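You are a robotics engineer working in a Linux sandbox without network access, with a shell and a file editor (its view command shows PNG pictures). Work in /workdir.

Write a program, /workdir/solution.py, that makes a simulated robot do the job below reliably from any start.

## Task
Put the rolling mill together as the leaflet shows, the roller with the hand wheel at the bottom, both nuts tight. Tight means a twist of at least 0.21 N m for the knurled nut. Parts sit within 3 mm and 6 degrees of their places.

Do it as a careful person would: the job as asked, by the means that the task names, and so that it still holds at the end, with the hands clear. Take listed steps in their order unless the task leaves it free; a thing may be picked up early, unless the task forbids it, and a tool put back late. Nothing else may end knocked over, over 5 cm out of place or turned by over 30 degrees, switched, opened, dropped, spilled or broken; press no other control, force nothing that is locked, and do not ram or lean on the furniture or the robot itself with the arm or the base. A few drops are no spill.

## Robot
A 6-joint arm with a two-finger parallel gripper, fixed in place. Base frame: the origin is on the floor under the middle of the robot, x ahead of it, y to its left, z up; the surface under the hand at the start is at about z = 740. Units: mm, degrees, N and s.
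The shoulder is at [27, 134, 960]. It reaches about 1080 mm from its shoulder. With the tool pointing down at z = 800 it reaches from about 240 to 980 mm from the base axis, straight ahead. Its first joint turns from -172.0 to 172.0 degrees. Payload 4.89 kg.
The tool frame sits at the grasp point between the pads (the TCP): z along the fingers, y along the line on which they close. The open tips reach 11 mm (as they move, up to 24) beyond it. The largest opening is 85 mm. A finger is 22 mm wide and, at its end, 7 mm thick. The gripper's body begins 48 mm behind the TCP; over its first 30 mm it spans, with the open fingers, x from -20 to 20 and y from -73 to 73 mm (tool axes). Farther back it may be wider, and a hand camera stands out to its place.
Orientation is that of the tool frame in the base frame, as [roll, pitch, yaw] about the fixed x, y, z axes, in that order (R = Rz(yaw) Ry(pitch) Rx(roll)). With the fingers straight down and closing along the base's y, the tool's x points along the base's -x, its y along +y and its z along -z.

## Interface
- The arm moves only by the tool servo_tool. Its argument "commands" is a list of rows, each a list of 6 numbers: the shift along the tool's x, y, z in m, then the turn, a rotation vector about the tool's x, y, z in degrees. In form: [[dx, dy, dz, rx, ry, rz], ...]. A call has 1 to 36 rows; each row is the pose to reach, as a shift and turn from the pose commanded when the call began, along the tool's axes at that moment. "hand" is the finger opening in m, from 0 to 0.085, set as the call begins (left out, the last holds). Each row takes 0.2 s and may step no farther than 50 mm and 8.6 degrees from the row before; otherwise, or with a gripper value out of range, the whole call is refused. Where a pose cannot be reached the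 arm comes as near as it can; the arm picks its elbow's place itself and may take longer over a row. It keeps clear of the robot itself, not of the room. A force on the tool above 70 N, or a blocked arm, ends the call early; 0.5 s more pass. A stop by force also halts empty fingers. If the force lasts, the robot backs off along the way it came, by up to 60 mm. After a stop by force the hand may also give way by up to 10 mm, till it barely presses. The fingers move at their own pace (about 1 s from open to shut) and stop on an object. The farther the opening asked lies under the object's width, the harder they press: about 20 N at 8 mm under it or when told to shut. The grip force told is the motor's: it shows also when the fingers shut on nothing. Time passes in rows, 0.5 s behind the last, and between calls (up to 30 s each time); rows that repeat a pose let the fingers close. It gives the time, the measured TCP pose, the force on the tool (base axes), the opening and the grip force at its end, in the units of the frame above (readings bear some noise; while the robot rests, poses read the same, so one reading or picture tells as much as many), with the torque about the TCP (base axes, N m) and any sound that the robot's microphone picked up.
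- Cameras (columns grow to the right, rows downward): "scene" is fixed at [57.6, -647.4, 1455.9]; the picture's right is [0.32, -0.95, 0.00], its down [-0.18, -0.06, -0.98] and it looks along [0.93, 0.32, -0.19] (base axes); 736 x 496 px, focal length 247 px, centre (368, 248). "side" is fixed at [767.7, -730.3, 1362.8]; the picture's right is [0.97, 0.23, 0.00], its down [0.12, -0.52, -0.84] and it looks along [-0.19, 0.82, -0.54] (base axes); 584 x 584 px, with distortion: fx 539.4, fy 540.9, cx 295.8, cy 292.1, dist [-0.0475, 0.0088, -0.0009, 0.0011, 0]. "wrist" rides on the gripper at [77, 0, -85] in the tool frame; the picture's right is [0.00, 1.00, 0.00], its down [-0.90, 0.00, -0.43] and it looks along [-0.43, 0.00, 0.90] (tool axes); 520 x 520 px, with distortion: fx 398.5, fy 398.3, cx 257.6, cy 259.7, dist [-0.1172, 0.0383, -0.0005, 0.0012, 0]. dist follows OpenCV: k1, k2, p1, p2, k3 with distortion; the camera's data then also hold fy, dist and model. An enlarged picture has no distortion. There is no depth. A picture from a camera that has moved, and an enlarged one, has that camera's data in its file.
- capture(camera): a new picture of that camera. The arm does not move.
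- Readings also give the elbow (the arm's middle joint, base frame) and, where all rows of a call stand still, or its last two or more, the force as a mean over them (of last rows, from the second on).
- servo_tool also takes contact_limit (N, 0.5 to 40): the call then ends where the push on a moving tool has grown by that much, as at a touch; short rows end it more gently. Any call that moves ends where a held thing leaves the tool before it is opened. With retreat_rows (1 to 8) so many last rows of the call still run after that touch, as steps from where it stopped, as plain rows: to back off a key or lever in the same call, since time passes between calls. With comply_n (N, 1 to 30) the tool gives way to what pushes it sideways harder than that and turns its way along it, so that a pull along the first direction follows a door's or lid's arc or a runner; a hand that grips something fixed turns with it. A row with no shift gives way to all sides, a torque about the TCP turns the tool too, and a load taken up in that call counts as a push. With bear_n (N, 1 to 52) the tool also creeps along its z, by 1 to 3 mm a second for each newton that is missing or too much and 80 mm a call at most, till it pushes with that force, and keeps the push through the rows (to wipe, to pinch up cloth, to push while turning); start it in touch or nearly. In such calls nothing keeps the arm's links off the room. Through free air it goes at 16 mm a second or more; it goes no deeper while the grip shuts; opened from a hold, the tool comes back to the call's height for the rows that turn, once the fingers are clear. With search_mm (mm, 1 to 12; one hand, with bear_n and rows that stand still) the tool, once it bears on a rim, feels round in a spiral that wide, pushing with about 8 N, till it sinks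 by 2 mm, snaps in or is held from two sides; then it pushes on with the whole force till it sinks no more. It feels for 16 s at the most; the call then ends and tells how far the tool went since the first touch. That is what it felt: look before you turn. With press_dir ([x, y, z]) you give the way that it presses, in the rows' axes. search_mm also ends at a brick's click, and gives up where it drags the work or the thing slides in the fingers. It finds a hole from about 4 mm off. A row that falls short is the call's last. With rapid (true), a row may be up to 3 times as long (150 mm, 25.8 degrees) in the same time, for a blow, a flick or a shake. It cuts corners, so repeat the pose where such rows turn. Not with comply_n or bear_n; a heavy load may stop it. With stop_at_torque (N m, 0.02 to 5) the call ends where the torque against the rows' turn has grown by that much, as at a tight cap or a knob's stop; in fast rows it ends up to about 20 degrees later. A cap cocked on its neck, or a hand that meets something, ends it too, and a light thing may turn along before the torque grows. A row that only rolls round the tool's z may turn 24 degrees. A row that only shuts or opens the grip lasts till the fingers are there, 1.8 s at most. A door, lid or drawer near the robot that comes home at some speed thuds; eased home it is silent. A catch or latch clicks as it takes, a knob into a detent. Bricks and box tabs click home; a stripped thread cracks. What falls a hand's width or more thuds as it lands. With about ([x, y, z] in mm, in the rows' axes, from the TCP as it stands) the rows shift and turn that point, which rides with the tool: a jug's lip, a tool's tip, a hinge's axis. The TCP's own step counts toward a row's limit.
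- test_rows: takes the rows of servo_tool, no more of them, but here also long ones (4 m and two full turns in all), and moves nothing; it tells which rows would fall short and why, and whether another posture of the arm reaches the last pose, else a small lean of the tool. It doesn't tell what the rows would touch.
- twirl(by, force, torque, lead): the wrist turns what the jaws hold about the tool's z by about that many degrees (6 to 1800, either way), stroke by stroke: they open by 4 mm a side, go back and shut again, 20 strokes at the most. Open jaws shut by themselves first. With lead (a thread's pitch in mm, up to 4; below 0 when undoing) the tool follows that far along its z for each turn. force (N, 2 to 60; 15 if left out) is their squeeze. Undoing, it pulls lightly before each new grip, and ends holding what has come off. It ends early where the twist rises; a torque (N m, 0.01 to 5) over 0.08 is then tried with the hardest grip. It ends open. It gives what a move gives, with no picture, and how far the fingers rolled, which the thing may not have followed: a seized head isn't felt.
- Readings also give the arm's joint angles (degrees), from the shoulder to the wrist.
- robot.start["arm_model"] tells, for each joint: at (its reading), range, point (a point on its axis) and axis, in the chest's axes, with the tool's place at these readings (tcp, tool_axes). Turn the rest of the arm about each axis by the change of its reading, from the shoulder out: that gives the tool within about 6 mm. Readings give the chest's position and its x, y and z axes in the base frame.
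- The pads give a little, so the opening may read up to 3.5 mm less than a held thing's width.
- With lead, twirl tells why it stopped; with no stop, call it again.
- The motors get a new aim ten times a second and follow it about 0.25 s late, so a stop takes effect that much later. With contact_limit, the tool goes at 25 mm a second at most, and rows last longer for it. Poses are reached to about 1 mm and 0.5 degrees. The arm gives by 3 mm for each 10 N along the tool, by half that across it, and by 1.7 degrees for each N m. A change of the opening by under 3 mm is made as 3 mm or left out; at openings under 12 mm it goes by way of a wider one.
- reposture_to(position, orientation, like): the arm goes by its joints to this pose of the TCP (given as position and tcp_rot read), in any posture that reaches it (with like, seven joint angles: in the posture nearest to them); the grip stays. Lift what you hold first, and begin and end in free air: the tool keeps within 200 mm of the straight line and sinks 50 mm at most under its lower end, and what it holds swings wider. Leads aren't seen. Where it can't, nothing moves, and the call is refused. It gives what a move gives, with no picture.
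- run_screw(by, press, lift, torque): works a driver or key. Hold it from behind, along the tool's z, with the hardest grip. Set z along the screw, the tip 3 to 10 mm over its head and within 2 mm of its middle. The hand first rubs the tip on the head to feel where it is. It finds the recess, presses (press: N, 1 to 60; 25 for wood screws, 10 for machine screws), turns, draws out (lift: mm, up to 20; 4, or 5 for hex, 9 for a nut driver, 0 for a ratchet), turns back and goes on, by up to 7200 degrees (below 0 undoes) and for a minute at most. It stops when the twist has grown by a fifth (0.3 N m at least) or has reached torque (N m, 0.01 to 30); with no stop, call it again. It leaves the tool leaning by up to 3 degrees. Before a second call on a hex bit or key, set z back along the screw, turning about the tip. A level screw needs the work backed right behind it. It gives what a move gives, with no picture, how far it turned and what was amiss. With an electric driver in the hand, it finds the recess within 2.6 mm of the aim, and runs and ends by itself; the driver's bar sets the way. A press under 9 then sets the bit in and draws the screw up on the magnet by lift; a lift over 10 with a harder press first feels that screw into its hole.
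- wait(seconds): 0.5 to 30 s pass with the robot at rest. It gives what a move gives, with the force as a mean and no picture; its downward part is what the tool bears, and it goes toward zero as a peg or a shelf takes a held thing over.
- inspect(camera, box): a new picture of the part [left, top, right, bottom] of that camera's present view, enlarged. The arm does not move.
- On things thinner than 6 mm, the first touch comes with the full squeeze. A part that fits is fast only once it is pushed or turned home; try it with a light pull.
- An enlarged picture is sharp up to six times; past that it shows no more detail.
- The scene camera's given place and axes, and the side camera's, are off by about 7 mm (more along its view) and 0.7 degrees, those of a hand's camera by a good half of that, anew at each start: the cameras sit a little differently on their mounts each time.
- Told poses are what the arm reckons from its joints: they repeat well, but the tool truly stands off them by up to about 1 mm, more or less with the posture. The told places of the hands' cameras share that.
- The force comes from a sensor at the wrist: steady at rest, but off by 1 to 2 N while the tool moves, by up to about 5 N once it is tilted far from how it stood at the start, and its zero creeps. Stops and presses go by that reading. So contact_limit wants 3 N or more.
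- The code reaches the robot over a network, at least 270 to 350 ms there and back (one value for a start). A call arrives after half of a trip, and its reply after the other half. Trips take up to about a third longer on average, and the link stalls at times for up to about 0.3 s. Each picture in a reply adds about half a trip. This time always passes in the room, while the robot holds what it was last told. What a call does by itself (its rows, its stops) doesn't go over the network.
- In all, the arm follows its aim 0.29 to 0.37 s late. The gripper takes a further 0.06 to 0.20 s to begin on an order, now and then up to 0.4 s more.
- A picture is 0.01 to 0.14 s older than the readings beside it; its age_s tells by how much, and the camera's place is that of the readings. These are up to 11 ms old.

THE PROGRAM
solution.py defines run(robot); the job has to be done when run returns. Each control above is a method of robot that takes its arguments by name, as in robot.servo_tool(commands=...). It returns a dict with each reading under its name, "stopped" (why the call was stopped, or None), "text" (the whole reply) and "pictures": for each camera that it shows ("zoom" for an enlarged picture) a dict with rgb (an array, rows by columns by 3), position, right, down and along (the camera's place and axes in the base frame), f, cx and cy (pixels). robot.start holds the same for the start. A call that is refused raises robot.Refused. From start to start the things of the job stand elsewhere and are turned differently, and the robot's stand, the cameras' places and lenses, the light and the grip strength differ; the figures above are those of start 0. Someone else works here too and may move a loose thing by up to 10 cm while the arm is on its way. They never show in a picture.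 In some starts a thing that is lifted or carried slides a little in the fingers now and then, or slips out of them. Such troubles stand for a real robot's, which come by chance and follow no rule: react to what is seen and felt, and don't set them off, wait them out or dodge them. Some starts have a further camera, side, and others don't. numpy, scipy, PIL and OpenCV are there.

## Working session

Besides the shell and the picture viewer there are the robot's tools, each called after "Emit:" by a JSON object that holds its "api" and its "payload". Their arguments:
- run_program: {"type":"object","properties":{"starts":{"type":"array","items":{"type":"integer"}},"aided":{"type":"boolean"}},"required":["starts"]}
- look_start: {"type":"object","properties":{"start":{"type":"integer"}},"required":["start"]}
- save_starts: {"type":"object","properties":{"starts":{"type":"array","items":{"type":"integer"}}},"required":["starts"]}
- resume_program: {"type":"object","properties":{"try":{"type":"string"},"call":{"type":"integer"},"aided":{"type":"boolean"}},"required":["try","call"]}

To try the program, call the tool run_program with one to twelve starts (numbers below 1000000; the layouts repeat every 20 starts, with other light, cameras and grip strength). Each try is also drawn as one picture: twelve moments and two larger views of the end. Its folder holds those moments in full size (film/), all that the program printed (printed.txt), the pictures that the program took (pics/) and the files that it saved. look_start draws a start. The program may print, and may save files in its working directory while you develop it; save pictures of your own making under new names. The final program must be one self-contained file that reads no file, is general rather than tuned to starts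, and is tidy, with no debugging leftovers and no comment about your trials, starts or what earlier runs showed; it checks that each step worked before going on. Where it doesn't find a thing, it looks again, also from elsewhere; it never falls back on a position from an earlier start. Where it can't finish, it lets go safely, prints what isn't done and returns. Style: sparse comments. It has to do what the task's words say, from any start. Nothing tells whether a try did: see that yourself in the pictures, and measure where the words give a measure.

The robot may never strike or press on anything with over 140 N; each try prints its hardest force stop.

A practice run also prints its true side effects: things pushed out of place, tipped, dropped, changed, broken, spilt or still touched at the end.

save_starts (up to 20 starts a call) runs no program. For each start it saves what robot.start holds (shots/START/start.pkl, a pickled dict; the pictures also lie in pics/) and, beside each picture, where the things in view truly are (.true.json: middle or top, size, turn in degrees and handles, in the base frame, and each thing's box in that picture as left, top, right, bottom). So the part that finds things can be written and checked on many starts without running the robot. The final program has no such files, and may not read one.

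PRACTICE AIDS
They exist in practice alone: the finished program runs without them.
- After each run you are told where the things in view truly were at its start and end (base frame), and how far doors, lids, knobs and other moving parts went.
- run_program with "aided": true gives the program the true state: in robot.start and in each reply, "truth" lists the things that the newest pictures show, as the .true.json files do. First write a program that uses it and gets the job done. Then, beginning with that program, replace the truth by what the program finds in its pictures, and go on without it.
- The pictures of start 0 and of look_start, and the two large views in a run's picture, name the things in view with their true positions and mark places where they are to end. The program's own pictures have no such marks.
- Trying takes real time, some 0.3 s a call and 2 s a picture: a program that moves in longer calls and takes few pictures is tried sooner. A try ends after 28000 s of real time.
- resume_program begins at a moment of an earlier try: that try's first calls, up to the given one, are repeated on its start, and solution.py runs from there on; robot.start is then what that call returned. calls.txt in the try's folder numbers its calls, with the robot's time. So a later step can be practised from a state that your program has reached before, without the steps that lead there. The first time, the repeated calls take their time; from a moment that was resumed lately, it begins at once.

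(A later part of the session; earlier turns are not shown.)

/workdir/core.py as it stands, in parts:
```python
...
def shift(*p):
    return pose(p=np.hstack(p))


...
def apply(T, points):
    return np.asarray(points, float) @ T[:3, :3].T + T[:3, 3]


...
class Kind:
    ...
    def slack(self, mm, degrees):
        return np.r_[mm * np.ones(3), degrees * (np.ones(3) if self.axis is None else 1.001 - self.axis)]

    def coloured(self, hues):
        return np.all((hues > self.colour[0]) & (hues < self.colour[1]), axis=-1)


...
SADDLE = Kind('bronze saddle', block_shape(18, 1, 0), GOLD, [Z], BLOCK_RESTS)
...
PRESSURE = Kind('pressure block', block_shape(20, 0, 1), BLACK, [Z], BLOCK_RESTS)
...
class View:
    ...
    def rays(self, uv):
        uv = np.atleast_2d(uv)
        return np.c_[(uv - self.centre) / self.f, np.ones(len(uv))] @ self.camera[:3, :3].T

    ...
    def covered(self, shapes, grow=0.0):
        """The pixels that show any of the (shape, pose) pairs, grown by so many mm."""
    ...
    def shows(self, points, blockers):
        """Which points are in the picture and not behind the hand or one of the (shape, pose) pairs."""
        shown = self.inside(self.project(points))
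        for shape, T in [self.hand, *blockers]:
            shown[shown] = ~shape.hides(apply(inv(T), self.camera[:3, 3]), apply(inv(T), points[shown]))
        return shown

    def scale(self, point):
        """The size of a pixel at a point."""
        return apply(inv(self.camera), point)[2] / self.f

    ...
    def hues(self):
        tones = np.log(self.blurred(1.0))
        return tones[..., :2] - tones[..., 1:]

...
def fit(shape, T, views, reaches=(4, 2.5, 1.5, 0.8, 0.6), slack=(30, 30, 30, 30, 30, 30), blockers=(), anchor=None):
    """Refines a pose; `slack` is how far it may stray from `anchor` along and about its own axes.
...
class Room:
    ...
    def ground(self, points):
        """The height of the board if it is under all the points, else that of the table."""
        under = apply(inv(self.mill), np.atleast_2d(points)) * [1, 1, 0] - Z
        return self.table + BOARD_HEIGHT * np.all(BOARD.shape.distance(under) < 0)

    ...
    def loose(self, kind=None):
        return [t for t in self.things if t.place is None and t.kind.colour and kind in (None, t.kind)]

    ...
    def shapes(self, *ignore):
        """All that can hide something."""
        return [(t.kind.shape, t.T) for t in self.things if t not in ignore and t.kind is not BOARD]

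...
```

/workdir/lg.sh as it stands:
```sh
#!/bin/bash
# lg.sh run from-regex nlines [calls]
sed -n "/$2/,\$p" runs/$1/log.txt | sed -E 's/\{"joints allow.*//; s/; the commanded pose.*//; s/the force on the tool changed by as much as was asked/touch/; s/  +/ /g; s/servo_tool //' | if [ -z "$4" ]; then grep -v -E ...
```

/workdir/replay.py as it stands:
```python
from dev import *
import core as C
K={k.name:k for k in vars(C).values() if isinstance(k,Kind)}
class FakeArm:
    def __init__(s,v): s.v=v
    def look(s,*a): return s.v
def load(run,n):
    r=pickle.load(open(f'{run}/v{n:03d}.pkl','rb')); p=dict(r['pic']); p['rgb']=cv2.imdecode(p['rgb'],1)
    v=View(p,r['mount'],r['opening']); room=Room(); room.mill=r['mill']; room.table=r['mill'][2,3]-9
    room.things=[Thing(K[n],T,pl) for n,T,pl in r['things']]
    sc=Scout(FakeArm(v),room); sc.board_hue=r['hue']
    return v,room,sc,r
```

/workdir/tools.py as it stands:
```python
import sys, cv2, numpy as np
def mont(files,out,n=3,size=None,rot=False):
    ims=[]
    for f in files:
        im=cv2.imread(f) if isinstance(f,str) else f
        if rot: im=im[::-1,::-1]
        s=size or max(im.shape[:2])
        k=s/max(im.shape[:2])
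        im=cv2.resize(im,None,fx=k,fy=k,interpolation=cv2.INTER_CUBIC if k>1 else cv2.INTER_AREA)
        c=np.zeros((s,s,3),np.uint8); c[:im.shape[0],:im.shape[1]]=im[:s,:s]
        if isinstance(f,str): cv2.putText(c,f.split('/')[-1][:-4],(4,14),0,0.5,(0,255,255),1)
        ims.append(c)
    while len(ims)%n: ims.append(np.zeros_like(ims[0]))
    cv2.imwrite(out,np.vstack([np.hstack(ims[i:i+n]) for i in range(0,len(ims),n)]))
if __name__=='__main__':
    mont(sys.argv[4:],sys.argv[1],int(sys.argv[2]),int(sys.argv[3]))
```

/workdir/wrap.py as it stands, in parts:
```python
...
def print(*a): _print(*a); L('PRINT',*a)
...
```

Emit:
{"api": "run_program", "payload": {"starts": [224,225,226,227,229,230,231,232]}}

```text
start 224: the program ran to its end; ended at 1541 s after 543 calls; force stops 0; side effects: mill top1 was dropped, not set down; mill top0 was dropped, not set down; mill saddle1 was dropped, not set down; picture: runs/020_start224/film.png
truly, at the start (base frame, mm): bronze saddle middle [523.0, 67.0, 758.0], turned 178.0 degrees; bronze saddle middle [684.0, 239.0, 755.0], turned 167.0 degrees; spring block middle [486.0, -55.0, 750.0], turned -31.0 degrees; spring block middle [849.0, 7.0, 765.0], turned 105.0 degrees; pressure block middle [795.0, -121.0, 759.0], turned -59.0 degrees; pressure block middle [718.0, 151.0, 759.0], turned -141.0 degrees; plain roller middle [505.0, 333.0, 780.0], turned -136.0 degrees; pattern roller middle [436.0, 281.0, 780.0], turned -135.0 degrees; mill yoke middle [390.0, 206.0, 764.0], turned -45.0 degrees; feed table middle [723.0, -98.0, 763.0], turned -45.0 degrees; knurled nut middle [658.0, -57.0, 756.0], turned 5.0 degrees; knurled nut middle [653.0, -151.0, 756.0], turned 173.0 degrees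; mill frame middle [599.0, 146.0, 808.0], turned -45.0 degrees; beige job board middle [574.0, 122.0, 760.0], turned -45.0 degrees
truly, at the end (base frame, mm): bronze saddle middle [577.0, 183.0, 788.0], turned 135.0 degrees; bronze saddle middle [636.0, 124.0, 788.0], turned 135.0 degrees; spring block middle [576.0, 183.0, 813.0], turned -45.0 degrees; spring block middle [636.0, 124.0, 813.0], turned 135.0 degrees; pressure block middle [635.0, 124.0, 840.0], turned -45.0 degrees; pressure block middle [576.0, 183.0, 840.0], turned 135.0 degrees; plain roller middle [614.0, 145.0, 796.0], turned -147.0 degrees; pattern roller middle [606.0, 153.0, 829.0], turned -138.0 degrees; mill yoke middle [606.0, 153.0, 856.0], turned -46.0 degrees; feed table middle [576.0, 124.0, 809.0], turned -45.0 degrees; knurled nut middle [622.0, 110.0, 868.0], turned -31.0 degrees; knurled nut middle [590.0, 197.0, 868.0], turned 91.0 degrees; mill frame middle [599.0, 146.0, 808.0], turned -45.0 degrees; beige job board middle [574.0, 122.0, 760.0], turned -45.0 degrees; rolling mill leaflet middle [787.0, 323.0, 873.0], turned -46.0 degrees
Starting the step anew: the bronze saddle slipped out of the fingers.
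INJECT bronze saddle [ 62.  -2. 158.]
Starting the step anew: the bronze saddle slipped out of the fingers.
INJECT pressure block [-24.  14. 166.]
Starting the step anew: the pressure block slipped out of the fingers.
INJECT pressure block [120.  -1. 123.]
Starting the step anew: the pressure block slipped out of the fingers.
INJECT knurled nut [ 14.   0. 158.]
Starting the step anew: the knurled nut slipped out of the fingers.
Nut tight: 0.37 N m.
Nut tight: 0.35 N m.
Starting the step anew: the feed table slipped out of the fingers.
The mill is put together.

start 225: the program ran to its end; ended at 1166 s after 391 calls; force stops 0; side effects: none; picture: runs/020_start225/film.png
truly, at the start (base frame, mm): bronze saddle middle [950.0, -189.0, 756.0], turned 76.0 degrees; bronze saddle middle [809.0, -4.0, 758.0], turned 116.0 degrees; spring block middle [581.0, -91.0, 765.0], turned 90.0 degrees; spring block middle [884.0, -1.0, 765.0], turned -141.0 degrees; pressure block middle [718.0, -103.0, 759.0], turned -124.0 degrees; pressure block middle [871.0, 49.0, 755.0], turned -35.0 degrees; plain roller middle [611.0, 227.0, 780.0], turned -136.0 degrees; pattern roller middle [542.0, 175.0, 780.0], turned -135.0 degrees; mill yoke middle [496.0, 100.0, 764.0], turned -45.0 degrees; feed table middle [829.0, -204.0, 763.0], turned -45.0 degrees; knurled nut middle [728.0, -173.0, 756.0], turned 165.0 degrees; knurled nut middle [746.0, -250.0, 756.0], turned 41.0 degrees
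truly, at the end (base frame, mm): bronze saddle middle [741.0, 18.0, 788.0], turned 135.0 degrees; bronze saddle middle [682.0, 77.0, 788.0], turned 136.0 degrees; spring block middle [682.0, 77.0, 813.0], turned 135.0 degrees; spring block middle [741.0, 17.0, 813.0], turned 135.0 degrees; pressure block middle [742.0, 18.0, 840.0], turned -45.0 degrees; pressure block middle [682.0, 77.0, 840.0], turned -45.0 degrees; plain roller middle [720.0, 39.0, 796.0], turned -147.0 degrees; pattern roller middle [712.0, 48.0, 829.0], turned -138.0 degrees; mill yoke middle [712.0, 48.0, 856.0], turned -45.0 degrees; feed table middle [683.0, 18.0, 809.0], turned -45.0 degrees; knurled nut middle [696.0, 91.0, 868.0], turned 166.0 degrees; knurled nut middle [728.0, 4.0, 868.0], turned 15.0 degrees; mill frame middle [705.0, 40.0, 808.0], turned -45.0 degrees; beige job board middle [680.0, 16.0, 760.0], turned -45.0 degrees; rolling mill leaflet middle [883.0, 235.0, 873.0], turned -44.0 degrees
Starting the step anew: the bronze saddle slipped out of the fingers.
Starting the step anew: the bronze saddle slipped out of the fingers.
INJECT bronze saddle [-42.   0. 139.]
Starting the step anew: the bronze saddle slipped out of the fingers.
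INJECT pressure block [ 17. -39. 145.]
Starting the step anew: the pressure block slipped out of the fingers.
Nut tight: 0.35 N m.
Nut tight: 0.43 N m.
Starting the step anew: the feed table slipped out of the fingers.
The mill is put together.

start 226: the program ran to its end; ended at 1046 s after 349 calls; force stops 0; side effects: none; picture: runs/020_start226/film.png
truly, at the start (base frame, mm): bronze saddle middle [663.0, -91.0, 758.0], turned 81.0 degrees; bronze saddle middle [1044.0, -51.0, 755.0], turned 178.0 degrees; spring block middle [882.0, -277.0, 765.0], turned 142.0 degrees; spring block middle [917.0, 35.0, 765.0], turned -95.0 degrees; pressure block middle [790.0, -175.0, 759.0], turned 40.0 degrees; pressure block middle [933.0, -45.0, 759.0], turned -56.0 degrees; plain roller middle [681.0, 227.0, 780.0], turned -136.0 degrees; pattern roller middle [613.0, 175.0, 780.0], turned -135.0 degrees; mill yoke middle [567.0, 100.0, 764.0], turned -45.0 degrees; feed table middle [899.0, -204.0, 763.0], turned -45.0 degrees; knurled nut middle [842.0, -93.0, 756.0], turned 40.0 degrees; knurled nut middle [844.0, -251.0, 756.0], turned 57.0 degrees; mill frame middle [776.0, 40.0, 808.0], turned -45.0 degrees; beige job board middle [751.0, 16.0, 760.0], turned -45.0 degrees
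truly, at the end (base frame, mm): bronze saddle middle [753.0, 77.0, 788.0], turned 135.0 degrees; bronze saddle middle [812.0, 18.0, 788.0], turned -45.0 degrees; spring block middle [812.0, 17.0, 813.0], turned 135.0 degrees; spring block middle [753.0, 77.0, 813.0], turned -45.0 degrees; pressure block middle [812.0, 17.0, 840.0], turned -45.0 degrees; pressure block middle [753.0, 77.0, 840.0], turned -44.0 degrees; plain roller middle [791.0, 39.0, 796.0], turned -148.0 degrees; pattern roller middle [783.0, 47.0, 829.0], turned -138.0 degrees; mill yoke middle [782.0, 48.0, 856.0], turned -45.0 degrees; feed table middle [753.0, 18.0, 809.0], turned -45.0 degrees; knurled nut middle [767.0, 91.0, 868.0], turned 83.0 degrees; knurled nut middle [799.0, 4.0, 868.0], turned 74.0 degrees; mill frame middle [776.0, 40.0, 808.0], turned -45.0 degrees; beige job board middle [751.0, 16.0, 760.0], turned -45.0 degrees; rolling mill leaflet middle [908.0, 279.0, 873.0], turned -40.0 degrees
Starting the step anew: the pressure block slipped out of the fingers.
Starting the step anew: the yoke slipped out of the fingers.
INJECT knurled nut [-24.   9. 138.]
Starting the step anew: the knurled nut slipped out of the fingers.
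Nut tight: 0.42 N m.
INJECT knurled nut [108. -65. 140.]
Starting the step anew: the knurled nut slipped out of the fingers.
Nut tight: 0.48 N m.
The mill is put together.

start 227: the program ran to its end; ended at 1519 s after 526 calls; force stops 0; side effects: none; picture: runs/020_start227/film.png
truly, at the start (base frame, mm): bronze saddle middle [294.0, -487.0, 758.0], turned 61.0 degrees; bronze saddle middle [616.0, -666.0, 750.0], turned 18.0 degrees; spring block middle [334.0, -610.0, 765.0], turned 89.0 degrees; spring block middle [615.0, -601.0, 756.0], turned -80.0 degrees; pressure block middle [310.0, -804.0, 759.0], turned 120.0 degrees; pressure block middle [667.0, -767.0, 750.0], turned 131.0 degrees; plain roller middle [542.0, -321.0, 780.0], turned 179.0 degrees; pattern roller middle [457.0, -310.0, 780.0], turned -180.0 degrees; mill yoke middle [372.0, -330.0, 764.0], turned -90.0 degrees; feed table middle [392.0, -780.0, 763.0], turned -90.0 degrees; knurled nut middle [365.0, -662.0, 756.0], turned -45.0 degrees; knurled nut middle [336.0, -732.0, 756.0], turned -102.0 degrees; mill frame middle [477.0, -520.0, 808.0], turned -90.0 degrees; beige job board middle [442.0, -520.0, 760.0], turned -90.0 degrees
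truly, at the end (base frame, mm): bronze saddle middle [488.0, -478.0, 788.0], turned 90.0 degrees; bronze saddle middle [487.0, -562.0, 788.0], turned 90.0 degrees; spring block middle [487.0, -562.0, 813.0], turned -90.0 degrees; spring block middle [488.0, -478.0, 813.0], turned -90.0 degrees; pressure block middle [488.0, -478.0, 840.0], turned 90.0 degrees; pressure block middle [487.0, -562.0, 840.0], turned 90.0 degrees; plain roller middle [488.0, -531.0, 796.0], turned 168.0 degrees; pattern roller middle [487.0, -520.0, 829.0], turned 178.0 degrees; mill yoke middle [487.0, -520.0, 856.0], turned -90.0 degrees; feed table middle [446.0, -520.0, 809.0], turned 90.0 degrees; knurled nut middle [506.0, -478.0, 868.0], turned -60.0 degrees; knurled nut middle [468.0, -562.0, 868.0], turned -135.0 degrees; mill frame middle [477.0, -520.0, 808.0], turned -90.0 degrees; beige job board middle [442.0, -520.0, 760.0], turned -90.0 degrees; rolling mill leaflet middle [742.0, -520.0, 873.0], turned -90.0 degrees
INJECT spring block [ 31. -18. 180.]
Starting the step anew: the spring block slipped out of the fingers.
Starting the step anew: the pressure block is no longer where it was.
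Starting the step anew: the pressure block is no longer where it was.
Starting the step anew: the pressure block is no longer where it was.
Starting the step anew: the pressure block is no longer where it was.
Starting the step anew: the pressure block is no longer where it was.
Starting the step anew: the pressure block is no longer where it was.
INJECT pressure block [ 42.   0. 140.]
Starting the step anew: the pressure block slipped out of the fingers.
INJECT knurled nut [-36.  15. 175.]
Starting the step anew: the knurled nut slipped out of the fingers.
Nut tight: 0.36 N m.
INJECT knurled nut [ 66. -47. 156.]
Starting the step anew: the knurled nut slipped out of the fingers.
Nut tight: 0.32 N m.
The mill is put together.

start 229: the program ran to its end; ended at 1274 s after 438 calls; force stops 0; side effects: mill nut1 was dropped, not set down; mill top1 was dropped, not set down; mill top0 was dropped, not set down; picture: runs/020_start229/film.png
truly, at the start (base frame, mm): bronze saddle middle [611.0, -88.0, 758.0], turned -69.0 degrees; bronze saddle middle [868.0, -99.0, 758.0], turned -102.0 degrees; spring block middle [798.0, -332.0, 765.0], turned 133.0 degrees; spring block middle [707.0, 113.0, 765.0], turned -83.0 degrees; pressure block middle [762.0, -295.0, 759.0], turned -14.0 degrees; pressure block middle [961.0, -185.0, 755.0], turned 78.0 degrees; plain roller middle [575.0, 191.0, 780.0], turned -136.0 degrees; pattern roller middle [507.0, 139.0, 780.0], turned -135.0 degrees; mill yoke middle [461.0, 65.0, 764.0], turned -45.0 degrees; feed table middle [793.0, -239.0, 763.0], turned -45.0 degrees; knurled nut middle [721.0, -169.0, 756.0], turned 136.0 degrees; knurled nut middle [661.0, -260.0, 752.0], turned 165.0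 degrees; rolling mill leaflet middle [778.0, 245.0, 873.0], turned -46.0 degrees; mill frame middle [670.0, 5.0, 808.0], turned -45.0 degrees; beige job board middle [645.0, -20.0, 760.0], turned -45.0 degrees
truly, at the end (base frame, mm): bronze saddle middle [647.0, 42.0, 788.0], turned -46.0 degrees; bronze saddle middle [706.0, -18.0, 788.0], turned -45.0 degrees; spring block middle [707.0, -18.0, 813.0], turned 135.0 degrees; spring block middle [647.0, 41.0, 813.0], turned -45.0 degrees; pressure block middle [647.0, 41.0, 840.0], turned 135.0 degrees; pressure block middle [706.0, -18.0, 840.0], turned 135.0 degrees; plain roller middle [685.0, 4.0, 796.0], turned -147.0 degrees; pattern roller middle [677.0, 12.0, 829.0], turned -138.0 degrees; mill yoke middle [676.0, 12.0, 856.0], turned -45.0 degrees; feed table middle [647.0, -17.0, 809.0], turned -45.0 degrees; knurled nut middle [661.0, 55.0, 868.0], turned 139.0 degrees; knurled nut middle [693.0, -31.0, 868.0], turned 69.0 degrees; mill frame middle [670.0, 5.0, 808.0], turned -45.0 degrees; beige job board middle [645.0, -20.0, 760.0], turned -45.0 degrees; rolling mill leaflet middle [778.0, 245.0, 873.0], turned -46.0 degrees
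Starting the step anew: the bronze saddle slipped out of the fingers.
Starting the step anew: the fingers did not get hold of the spring block.
INJECT spring block [107. -17. 134.]
Starting the step anew: the spring block slipped out of the fingers.
INJECT pressure block [-15.  -4. 174.]
Starting the step anew: the pressure block slipped out of the fingers.
Starting the step anew: the pressure block slipped out of the fingers.
INJECT pressure block [ 24. -40. 151.]
Starting the step anew: the pressure block slipped out of the fingers.
INJECT knurled nut [-42.  19. 138.]
Starting the step anew: the knurled nut slipped out of the fingers.
Nut tight: 0.36 N m.
INJECT knurled nut [ 47. -23. 171.]
Starting the step anew: the knurled nut slipped out of the fingers.
Nut tight: 0.35 N m.
The mill is put together.

start 230: the program ran to its end; ended at 1287 s after 417 calls; force stops 0; side effects: none; picture: runs/020_start230/film.png
truly, at the start (base frame, mm): bronze saddle middle [565.0, 95.0, 758.0], turned -8.0 degrees; bronze saddle middle [871.0, 141.0, 749.0], turned -140.0 degrees; spring block middle [687.0, -16.0, 765.0], turned -136.0 degrees; spring block middle [800.0, 201.0, 761.0], turned -15.0 degrees; pressure block middle [713.0, -165.0, 755.0], turned -40.0 degrees; pressure block middle [757.0, 264.0, 750.0], turned -100.0 degrees; plain roller middle [611.0, 297.0, 780.0], turned -136.0 degrees; pattern roller middle [542.0, 245.0, 780.0], turned -135.0 degrees; mill yoke middle [496.0, 171.0, 764.0], turned -45.0 degrees; feed table middle [829.0, -133.0, 763.0], turned -45.0 degrees; knurled nut middle [646.0, -101.0, 753.0], turned -37.0 degrees; knurled nut middle [758.0, -37.0, 756.0], turned -80.0 degrees; beige job board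 middle [680.0, 86.0, 760.0], turned -45.0 degrees; mill frame middle [705.0, 111.0, 808.0], turned -45.0 degrees
truly, at the end (base frame, mm): bronze saddle middle [683.0, 147.0, 788.0], turned -45.0 degrees; bronze saddle middle [742.0, 88.0, 788.0], turned -45.0 degrees; spring block middle [742.0, 88.0, 813.0], turned 135.0 degrees; spring block middle [683.0, 148.0, 813.0], turned -45.0 degrees; pressure block middle [741.0, 88.0, 840.0], turned -45.0 degrees; pressure block middle [682.0, 148.0, 840.0], turned 134.0 degrees; plain roller middle [720.0, 110.0, 796.0], turned -148.0 degrees; pattern roller middle [712.0, 118.0, 829.0], turned -140.0 degrees; mill yoke middle [712.0, 118.0, 856.0], turned -45.0 degrees; feed table middle [682.0, 89.0, 809.0], turned -45.0 degrees; knurled nut middle [728.0, 75.0, 868.0], turned 47.0 degrees; knurled nut middle [696.0, 161.0, 868.0], turned -78.0 degrees; mill frame middle [705.0, 111.0, 808.0], turned -45.0 degrees; beige job board middle [680.0, 86.0, 760.0], turned -45.0 degrees; rolling mill leaflet middle [892.0, 298.0, 873.0], turned -45.0 degrees
INJECT spring block [ 44. -33. 158.]
Starting the step anew: the spring block slipped out of the fingers.
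Starting the step anew: the knurled nut slipped out of the fingers.
Nut tight: 0.30 N m.
INJECT knurled nut [ 42. -19. 137.]
Starting the step anew: the knurled nut slipped out of the fingers.
Starting the step anew: the knurled nut is no longer where it was.
Nut tight: 0.32 N m.
Starting the step anew: the feed table slipped out of the fingers.
The mill is put together.

start 231: the program ran to its end; ended at 1216 s after 431 calls; force stops 0; side effects: none; picture: runs/020_start231/film.png
truly, at the start (base frame, mm): bronze saddle middle [681.0, -59.0, 758.0], turned 139.0 degrees; bronze saddle middle [1030.0, -191.0, 753.0], turned 152.0 degrees; spring block middle [743.0, -265.0, 761.0], turned 123.0 degrees; spring block middle [935.0, 20.0, 750.0], turned 128.0 degrees; pressure block middle [729.0, -217.0, 759.0], turned 99.0 degrees; pressure block middle [827.0, 111.0, 750.0], turned 69.0 degrees; plain roller middle [646.0, 191.0, 780.0], turned -136.0 degrees; pattern roller middle [578.0, 139.0, 780.0], turned -135.0 degrees; mill yoke middle [532.0, 65.0, 764.0], turned -45.0 degrees; feed table middle [864.0, -239.0, 763.0], turned -45.0 degrees; knurled nut middle [784.0, -151.0, 756.0], turned -150.0 degrees; knurled nut middle [781.0, -307.0, 753.0], turned 23.0 degrees
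truly, at the end (base frame, mm): bronze saddle middle [718.0, 42.0, 788.0], turned 135.0 degrees; bronze saddle middle [777.0, -18.0, 788.0], turned 135.0 degrees; spring block middle [777.0, -17.0, 813.0], turned 135.0 degrees; spring block middle [718.0, 42.0, 813.0], turned -45.0 degrees; pressure block middle [777.0, -18.0, 840.0], turned 135.0 degrees; pressure block middle [718.0, 41.0, 840.0], turned 135.0 degrees; plain roller middle [756.0, 3.0, 796.0], turned -148.0 degrees; pattern roller middle [748.0, 12.0, 829.0], turned -138.0 degrees; mill yoke middle [747.0, 12.0, 856.0], turned -45.0 degrees; feed table middle [718.0, -18.0, 809.0], turned -45.0 degrees; knurled nut middle [731.0, 55.0, 868.0], turned -53.0 degrees; knurled nut middle [764.0, -31.0, 868.0], turned 64.0 degrees; mill frame middle [740.0, 5.0, 808.0], turned -45.0 degrees; beige job board middle [716.0, -20.0, 760.0], turned -45.0 degrees; rolling mill leaflet middle [921.0, 209.0, 873.0], turned -45.0 degrees
Starting the step anew: the bronze saddle slipped out of the fingers.
INJECT knurled nut [-30.  10. 138.]
Starting the step anew: the knurled nut slipped out of the fingers.
Nut tight: 0.30 N m.
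INJECT knurled nut [ 19. -54. 149.]
Starting the step anew: the knurled nut slipped out of the fingers.
Nut tight: 0.29 N m.
The mill is put together.

start 232: the program ran to its end; ended at 1069 s after 350 calls; force stops 0; side effects: none; picture: runs/020_start232/film.png
truly, at the start (base frame, mm): bronze saddle middle [703.0, -170.0, 758.0], turned -57.0 degrees; bronze saddle middle [1060.0, -45.0, 749.0], turned 142.0 degrees; spring block middle [890.0, -301.0, 765.0], turned 13.0 degrees; spring block middle [926.0, -37.0, 765.0], turned 96.0 degrees; pressure block middle [725.0, -110.0, 759.0], turned 21.0 degrees; pressure block middle [884.0, 55.0, 750.0], turned -106.0 degrees; plain roller middle [646.0, 191.0, 780.0], turned -136.0 degrees; pattern roller middle [578.0, 139.0, 780.0], turned -135.0 degrees; mill yoke middle [532.0, 65.0, 764.0], turned -45.0 degrees; feed table middle [864.0, -239.0, 763.0], turned -45.0 degrees; knurled nut middle [729.0, -257.0, 752.0], turned 171.0 degrees; knurled nut middle [817.0, -312.0, 756.0], turned 73.0 degrees
truly, at the end (base frame, mm): bronze saddle middle [718.0, 41.0, 788.0], turned -45.0 degrees; bronze saddle middle [777.0, -18.0, 788.0], turned -45.0 degrees; spring block middle [777.0, -18.0, 813.0], turned -45.0 degrees; spring block middle [718.0, 41.0, 813.0], turned 135.0 degrees; pressure block middle [718.0, 42.0, 840.0], turned 135.0 degrees; pressure block middle [777.0, -18.0, 840.0], turned -45.0 degrees; plain roller middle [755.0, 4.0, 796.0], turned -147.0 degrees; pattern roller middle [747.0, 12.0, 829.0], turned -137.0 degrees; mill yoke middle [747.0, 12.0, 856.0], turned -45.0 degrees; feed table middle [718.0, -17.0, 809.0], turned -45.0 degrees;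 knurled nut middle [731.0, 55.0, 868.0], turned 100.0 degrees; knurled nut middle [764.0, -31.0, 868.0], turned 44.0 degrees; mill frame middle [740.0, 5.0, 808.0], turned -45.0 degrees; beige job board middle [716.0, -20.0, 760.0], turned -45.0 degrees; rolling mill leaflet middle [928.0, 192.0, 873.0], turned -45.0 degrees
INJECT bronze saddle [-30. -31. 161.]
Starting the step anew: the bronze saddle slipped out of the fingers.
INJECT spring block [-42.   0. 146.]
Starting the step anew: the spring block slipped out of the fingers.
INJECT spring block [114. -11. 133.]
Starting the step anew: the spring block slipped out of the fingers.
Starting the step anew: there is no free way for the spring block.
INJECT knurled nut [-41.  -5. 168.]
Starting the step anew: the knurled nut slipped out of the fingers.
Nut tight: 0.43 N m.
Nut tight: 0.37 N m.
The mill is put together.
```

```bash
cd /workdir && grep -n -E 'pressure block|^study|^rescue|search_mill' runs/020_start227/log.txt | sed -E 's/  +/ /g' | grep -v -E 'sight_part|PRINT' | cut -c1-150 | head -70
```

```text
12:identify: False [-152.6 59.13 8.16] v13 knurled nut=0.51 pressure block=0.37
13:identify: False [-150.91 -93.03 8.46] v14 knurled nut=0.50 pressure block=0.46
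15:identify: False [234.46 -88.77 7.75] v16 knurled nut=0.47 pressure block=0.43
16:identify: False [-260.99 48.64 8.38] v17 knurled nut=0.46 pressure block=0.36
17:identify: True [ 137.85 -119.4 7.99] v18 knurled nut=0.75 pressure block=0.36
18:identify: True [242.67 174.27 7.21] v19 knurled nut=0.53 pressure block=0.88
19:identify: False [-199.15 -92.4 8.55] v20 knurled nut=0.46 pressure block=0.29
20:identify: False [-106.78 -258.07 8.71] v21 knurled nut=0.41 pressure block=0.52
29:identify: True [ 279.86 -172.03 7.83] v32 knurled nut=0.54 pressure block=0.88
38: pressure block [248.13 179.54 0.19] tilt 0 
42: pressure block [ 284.26 -177.55 10.26] tilt 1 
215:search_mill: spring block False
220:study: [-15.02 -29.91 64.71 104.57 43.78 82.66]
221:rescue: [-15.02 -29.91 64.71 104.57 43.78 82.66] (40, 9, array([ 10., 25., -5., 84., 6., -46.]))
309:refresh: True [ 283.91 -176.93 9.85 0.01 0.03 -149.73] v221 pressure block=0.95
310:approach: pressure block direct w=20.8 open=36.8 cost=0 lean=0
318:refit_mill: True [ 487.21 -520.05 749.33 -0.1 -0.05 -89.97] v227 pressure block=0.94 mill frame=0.84
321:refit_mill: True [ 487.09 -519.93 749.24 -0.1 -0.11 -90. ] v229 pressure block=0.91 mill frame=0.86
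329:sits: True pressure block [0.12 0.06 0.88 0.15 0.48 0.52] 0.94 rivals 1:0.93 7:0.35 13:0.41 17:0.32 21:0.36 24:0.16 1:0.64 v234 mill frame=0.88 pr
332:refresh: True [ 247.03 179.13 0.67 -0.21 0.14 -139. ] v236 pressure block=0.95
333:study: [ 247.03 179.13 0.67 -0.21 0.14 -139. ]
334:rescue: [ 247.03 179.13 0.67 -0.21 0.14 -139. ] (23, 44, array([ 7., 17., 26., 114., 114., -54.]))
336:refresh: False [ 247.03 179.13 0.67 -0.21 0.14 -139. ] v238 pressure block=0.92
337:approach: TROUBLE the pressure block is no longer where it was v238 pressure block=0.92
342:identify: True [240.9 183.73 7.55] v243 pressure block=0.92
344: pressure block [247.28 179.51 0.26] tilt 0
346:refresh: True [246.94 179.01 1.2 0.03 0.1 41. ] v245 pressure block=0.95
347:study: [246.94 179.01 1.2 0.03 0.1 41. ]
348:rescue: [246.94 179.01 1.2 0.03 0.1 41. ] (23, 44, array([ -7., -17., 26., -101., 101., 13.]))
350:refresh: False [246.94 179.01 1.2 0.03 0.1 41. ] v247 pressure block=0.92
351:approach: TROUBLE the pressure block is no longer where it was v247 pressure block=0.92
358:identify: True [242.17 181.95 7.57] v254 pressure block=0.92
360: pressure block [247.38 179.26 0.56] tilt 0
362:refresh: True [ 246.68 178.46 1.75 -0.13 0.06 -139.07] v256 pressure block=0.95
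363:study: [ 246.68 178.46 1.75 -0.13 0.06 -139.07]
364:rescue: [ 246.68 178.46 1.75 -0.13 0.06 -139.07] (23, 44, array([ 7., 17., 26., 114., 114., -54.]))
366:refresh: False [ 246.68 178.46 1.75 -0.13 0.06 -139.07] v258 pressure block=0.92
367:approach: TROUBLE the pressure block is no longer where it was v258 pressure block=0.92
374:identify: True [241.7 182.52 7.53] v265 pressure block=0.92
376: pressure block [247.31 179.71 0.52] tilt 0
378:refresh: True [ 246.76 179.03 1.58 -0.14 0.08 -139.05] v267 pressure block=0.95
379:study: [ 246.76 179.03 1.58 -0.14 0.08 -139.05]
380:rescue: [ 246.76 179.03 1.58 -0.14 0.08 -139.05] (23, 44, array([ 7., 17., 26., 114., 114., -54.]))
382:refresh: False [ 246.76 179.03 1.58 -0.14 0.08 -139.05] v269 pressure block=0.92
383:approach: TROUBLE the pressure block is no longer where it was v269 pressure block=0.92
390:identify: True [241.93 181.55 7.5 ] v276 pressure block=0.91
392: pressure block [247.17 179.44 0.49] tilt 0
394:refresh: True [ 246.6 178.97 1.35 -0.16 0.1 -138.98] v278 pressure block=0.95
395:study: [ 246.6 178.97 1.35 -0.16 0.1 -138.98]
396:rescue: [ 246.6 178.97 1.35 -0.16 0.1 -138.98] (23, 44, array([ 7., 17., 26., 114., 114., -54.]))
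398:refresh: False [ 246.6 178.97 1.35 -0.16 0.1 -138.98] v280 pressure block=0.92
399:approach: TROUBLE the pressure block is no longer where it was v280 pressure block=0.92
406:identify: True [242.43 181.4 7.54] v287 pressure block=0.93
408: pressure block [247.5 179.08 0.53] tilt 0
410:refresh: True [ 246.75 178.7 1.48 -0.13 0.03 -139.06] v289 pressure block=0.95
411:study: [ 246.75 178.7 1.48 -0.13 0.03 -139.06]
412:rescue: [ 246.75 178.7 1.48 -0.13 0.03 -139.06] (23, 44, array([ 7., 17., 26., 114., 114., -54.]))
414:refresh: False [ 246.75 178.7 1.48 -0.13 0.03 -139.06] v291 pressure block=0.91
415:approach: TROUBLE the pressure block is no longer where it was v291 pressure block=0.91
422:identify: True [241.72 181.41 7.62] v298 pressure block=0.92
424: pressure block [247.28 179.41 0.61] tilt 0
426:refresh: True [247.07 178.65 1.34 0.04 0.09 40.97] v300 pressure block=0.95
427:study: [247.07 178.65 1.34 0.04 0.09 40.97]
428:rescue: [247.07 178.65 1.34 0.04 0.09 40.97] (23, 44, array([ -7., -17., 26., -101., 101., 13.]))
430:refresh: True [246.62 178.89 1.55 0.04 0.09 41.02] v302 pressure block=0.92
431:approach: pressure block rest [ -0. -0. -48.98] w=22.65333800549525 open=38.65333800549525 cost=44.127446289159444 lean=38
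446:refresh: True [ -28.43 -147.85 10.82 0.06 0.08 58.33] v314 pressure block=0.96
447:approach: pressure block direct w=20.8 open=36.8 cost=0 lean=0
454:INJECT pressure block [ 42. 0. 140. -0. 0. -0.]
461:sits: True pressure block [ 0.3 -0.08 0.22 0.22 0.55 0.08] 0.88 rivals 2:0.80 9:0.46 12:0.45 16:0.39 20:0.38 26:0.33 0:0.61 v324 mill frame=0.90 p
```

```bash
cd /workdir && cat > tmp/st2.py <<'E'
import re,glob,collections,numpy as np
S=collections.defaultdict(list)
for f in sorted(glob.glob('runs/0[12][036789]_*/log.txt')):
    for l in open(f):
        m=re.match(r'refit_mill: (True|False) \[.*?\] v(\d+) (.*)',l)
        if m:
            sh=dict((k.strip(),float(s)) for k,s in re.findall(r'([a-z ]+)=([\d.]+)',m[3])); s=sh.pop('mill frame',None)
            if s is not None: S[','.join(sh)].append((s,f[5:17],int(m[2])))
for k,v in S.items():
    v.sort(); print(k or '-',len(v),np.percentile([a[0] for a in v],[2,10,50]).round(2),v[:4])
E
python3 tmp/st2.py
```

```text
- 1044 [0.68 0.74 0.81] [(0.21, '010_start130', 179), (0.25, '010_start121', 171), (0.3, '018_start187', 270), (0.4, '018_start187', 171)]
yoke 156 [0.67 0.7  0.76] [(0.64, '019_start204', 266), (0.65, '013_start152', 187), (0.66, '020_start224', 352), (0.67, '010_start131', 31)]
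knurled nut 259 [0.68 0.71 0.78] [(0.62, '010_start130', 55), (0.64, '010_start130', 57), (0.65, '020_start224', 475), (0.66, '020_start224', 473)]
bronze saddle 286 [0.71 0.75 0.8 ] [(0.69, '020_start224', 139), (0.7, '020_start224', 44), (0.71, '016_start158', 62), (0.71, '016_start158', 64)]
plain roller 169 [0.7  0.76 0.8 ] [(0.39, '018_start187', 104), (0.5, '018_start187', 102), (0.67, '019_start209', 67), (0.7, '017_start202', 91)]
spring block 296 [0.75 0.78 0.82] [(0.72, '016_start158', 121), (0.73, '016_start167', 140), (0.74, '016_start158', 100), (0.74, '019_start209', 99)]
pattern roller 135 [0.69 0.71 0.77] [(0.67, '020_start224', 221), (0.68, '016_start158', 136), (0.68, '020_start224', 223), (0.69, '019_start209', 135)]
pressure block 301 [0.75 0.8  0.85] [(0.64, '016_start158', 167), (0.66, '016_start158', 165), (0.66, '016_start158', 169), (0.71, '016_start158', 163)]
feed table 136 [0.71 0.75 0.8 ] [(0.43, '019_start209', 345), (0.69, '020_start224', 533), (0.7, '013_start153', 304), (0.71, '016_start167', 295)]
```

```bash
cd /workdir && export OMP_NUM_THREADS=1 OPENBLAS_NUM_THREADS=1 && cat > t26.py <<'E'
from replay import *
def hue(kind,view,T,blockers,sc):
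    v,u=np.nonzero(view.covered([(kind.shape,T)])); v,u=v[::1+len(v)//1500],u[::1+len(v)//1500]
    points=view.camera[:3,3]+view.rays(np.c_[u,v])*view.scale(T[:3,3])*view.f; shown=view.shows(points,blockers)
    h=view.hues()[v,u][shown]-sc.board_hue
    return np.median(h,axis=0),kind.coloured(h).mean(),np.median(view.rgb[v,u][shown],axis=0)
if __name__=='__main__':
    for n in (236,238,291,302):
        v,room,sc,r=load('runs/020_start227',n); th=room.loose(PRESSURE)[-1]; bl=room.shapes(th)
        T,s=fit(PRESSURE.shape,th.T,[v],(4,3,2,1.2,.8,.6),PRESSURE.slack(8,15),bl); c=apply(T,PRESSURE.shape.corners)
        print(n,s,room.ground(c)-c[:,2].min(),hue(PRESSURE,v,T,bl,sc),r['hue'])
    v,room,sc,r=load('runs/018_start187',46); print(hue(SADDLE,v,room.mill@shift(-42,0,39),room.shapes(),sc))
E
python3 t26.py; python3 tools.py tmp/a.png 3 430 runs/020_start227/o238.jpg runs/018_start187/o046.jpg runs/019_start209/o345.jpg runs/018_start187/o104.jpg runs/018_start187/o171.jpg runs/018_start187/o270.jpg;  grep -E 'v(10[0-9]|171|270) ' runs/018_start187/log.txt | sed -E 's/  +/ /g' | cut -c1-170; ./lg.sh 020_start232 'no free way' 3;  grep -B14 -m1 'no free way' runs/020_start232/log.txt | sed -E 's/  +/ /g' | cut -c1-170
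```

```text
236 0.9430381560018668 -0.2901200911712749 (array([0.01, 0.01], dtype=float32), np.float64(0.5920162381596752), array([19., 20., 18.])) [0.02 0.16]
238 0.9228682962513657 0.0280660280061511 (array([0.14, 0.34], dtype=float32), np.float64(0.4861766689143628), array([19., 16.,  4.])) [0.02 0.16]
291 0.9126150827807465 -0.570854141963764 (array([0.14, 0.37], dtype=float32), np.float64(0.46837146702557203), array([20., 17.,  5.])) [0.02 0.16]
302 0.9145915117695804 -0.831112321193018 (array([0.14, 0.32], dtype=float32), np.float64(0.5175438596491229), array([18., 15.,  4.])) [0.02 0.16]
(array([-0.15, -0.07], dtype=float32), np.float64(0.32044198895027626), array([25., 27., 12.]))
sight_part: True [ 7.98 0.01 13.97 -0.21 179.78 0. ] v102 plain roller=0.87
refit_mill: True [ 487.24 -517.38 746.39 0. 0.05 -89.96] v102 plain roller=0.87 mill frame=0.50
sight_part: True [ 7.99 -0.02 14. -0.26 179.82 -0. ] v104 plain roller=0.88
refit_mill: False [ 487.24 -517.38 746.39 0. 0.05 -89.96] v104 plain roller=0.88 mill frame=0.39
aim: TROUBLE the mill frame is not where it was v104 plain roller=0.88 mill frame=0.39
sight_part: True [ 7.9 0.01 14.08 -0.19 179.73 0. ] v107 plain roller=0.80
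refit_mill: False [ 488.3 -518. 746.3 0.02 0.07 -89.86] v171 mill frame=0.40
sits: False spring block [0.32 0.09 0.48 1.01 0.03 1.93] 0.48 rivals 5:0.45 8:0.47 13:0.40 16:0.41 20:0.37 26:0.39 0:0.49 v171 mill frame=0.40 spring block=0.49 real 992
refit_mill: False [ 488.75 -520. 746.46 -0.12 0.03 -90. ] v270 mill frame=0.30
sits: False pressure block [ 0. 0. -0.15 -0.18 0.4 -0.13] 0.29 rivals 5:0.27 10:0.32 13:0.36 16:0.28 21:0.29 25:0.29 1:0.34 v270 mill frame=0.30 pressure block=0.36 real 
set_down: TROUBLE there is no free way for the spring block v149 spring block=0.96
PRINT Starting the step anew: there is no free way for the spring block.
leads_on: True [ -50. -150.01 16.5 0.08 0.17 -174.97]
refit_mill: True [746.63 10.6 747.48 -0.09 0.09 -45.03] v144 mill frame=0.81
 [145] servo_tool 4 {'hand': 0.085} t=326 p=[817.7, -80.0, 1049.1] F=[-0.3, 0.5, -0.5] op=85.1 g=0.1 
identify: True [105.65 -10.1 8.06] v147 spring block=0.94
survey: 
 spring block [110.6 -12.86 17.15] tilt 0
 [148] servo_tool 14 {'hand': 0.048} t=333 p=[815.1, -76.5, 838.3] F=[-0.3, 0.1, 0.7] op=48.3 g=0.0 
refresh: True [ 110.19 -12.39 17.29 0.09 0.16 -165.77] v149 spring block=0.96
approach: spring block rest [0. 0. 0.] w=32 open=48 cost=0 lean=0
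 [150] servo_tool 3 {} t=336 p=[816.2, -75.7, 822.6] F=[-0.3, 0.2, 0.2] op=48.3 g=0.1 
 [151] servo_tool 11 {'contact_limit': 6} t=340 p=[816.6, -75.7, 783.5] F=[-0.1, 0.6, 0.3] op=48.3 g=0.1 
 [152] servo_tool 1 {'hand': 0.018} t=341 p=[816.5, -75.8, 782.5] F=[0.0, 0.2, 0.7] op=32.0 g=34.5 
take: [ 0. 0. 18.29 -0. -180. -0. ]
 [153] servo_tool 9 {'contact_limit': 20} t=344 p=[816.0, -75.4, 822.9] F=[-0.4, 0.2, -0.1] op=32.0 g=34.9 
leads_on: True [ -50. -150.01 16.5 0.08 0.17 -174.97]
set_down: TROUBLE there is no free way for the spring block v149 spring block=0.96
```

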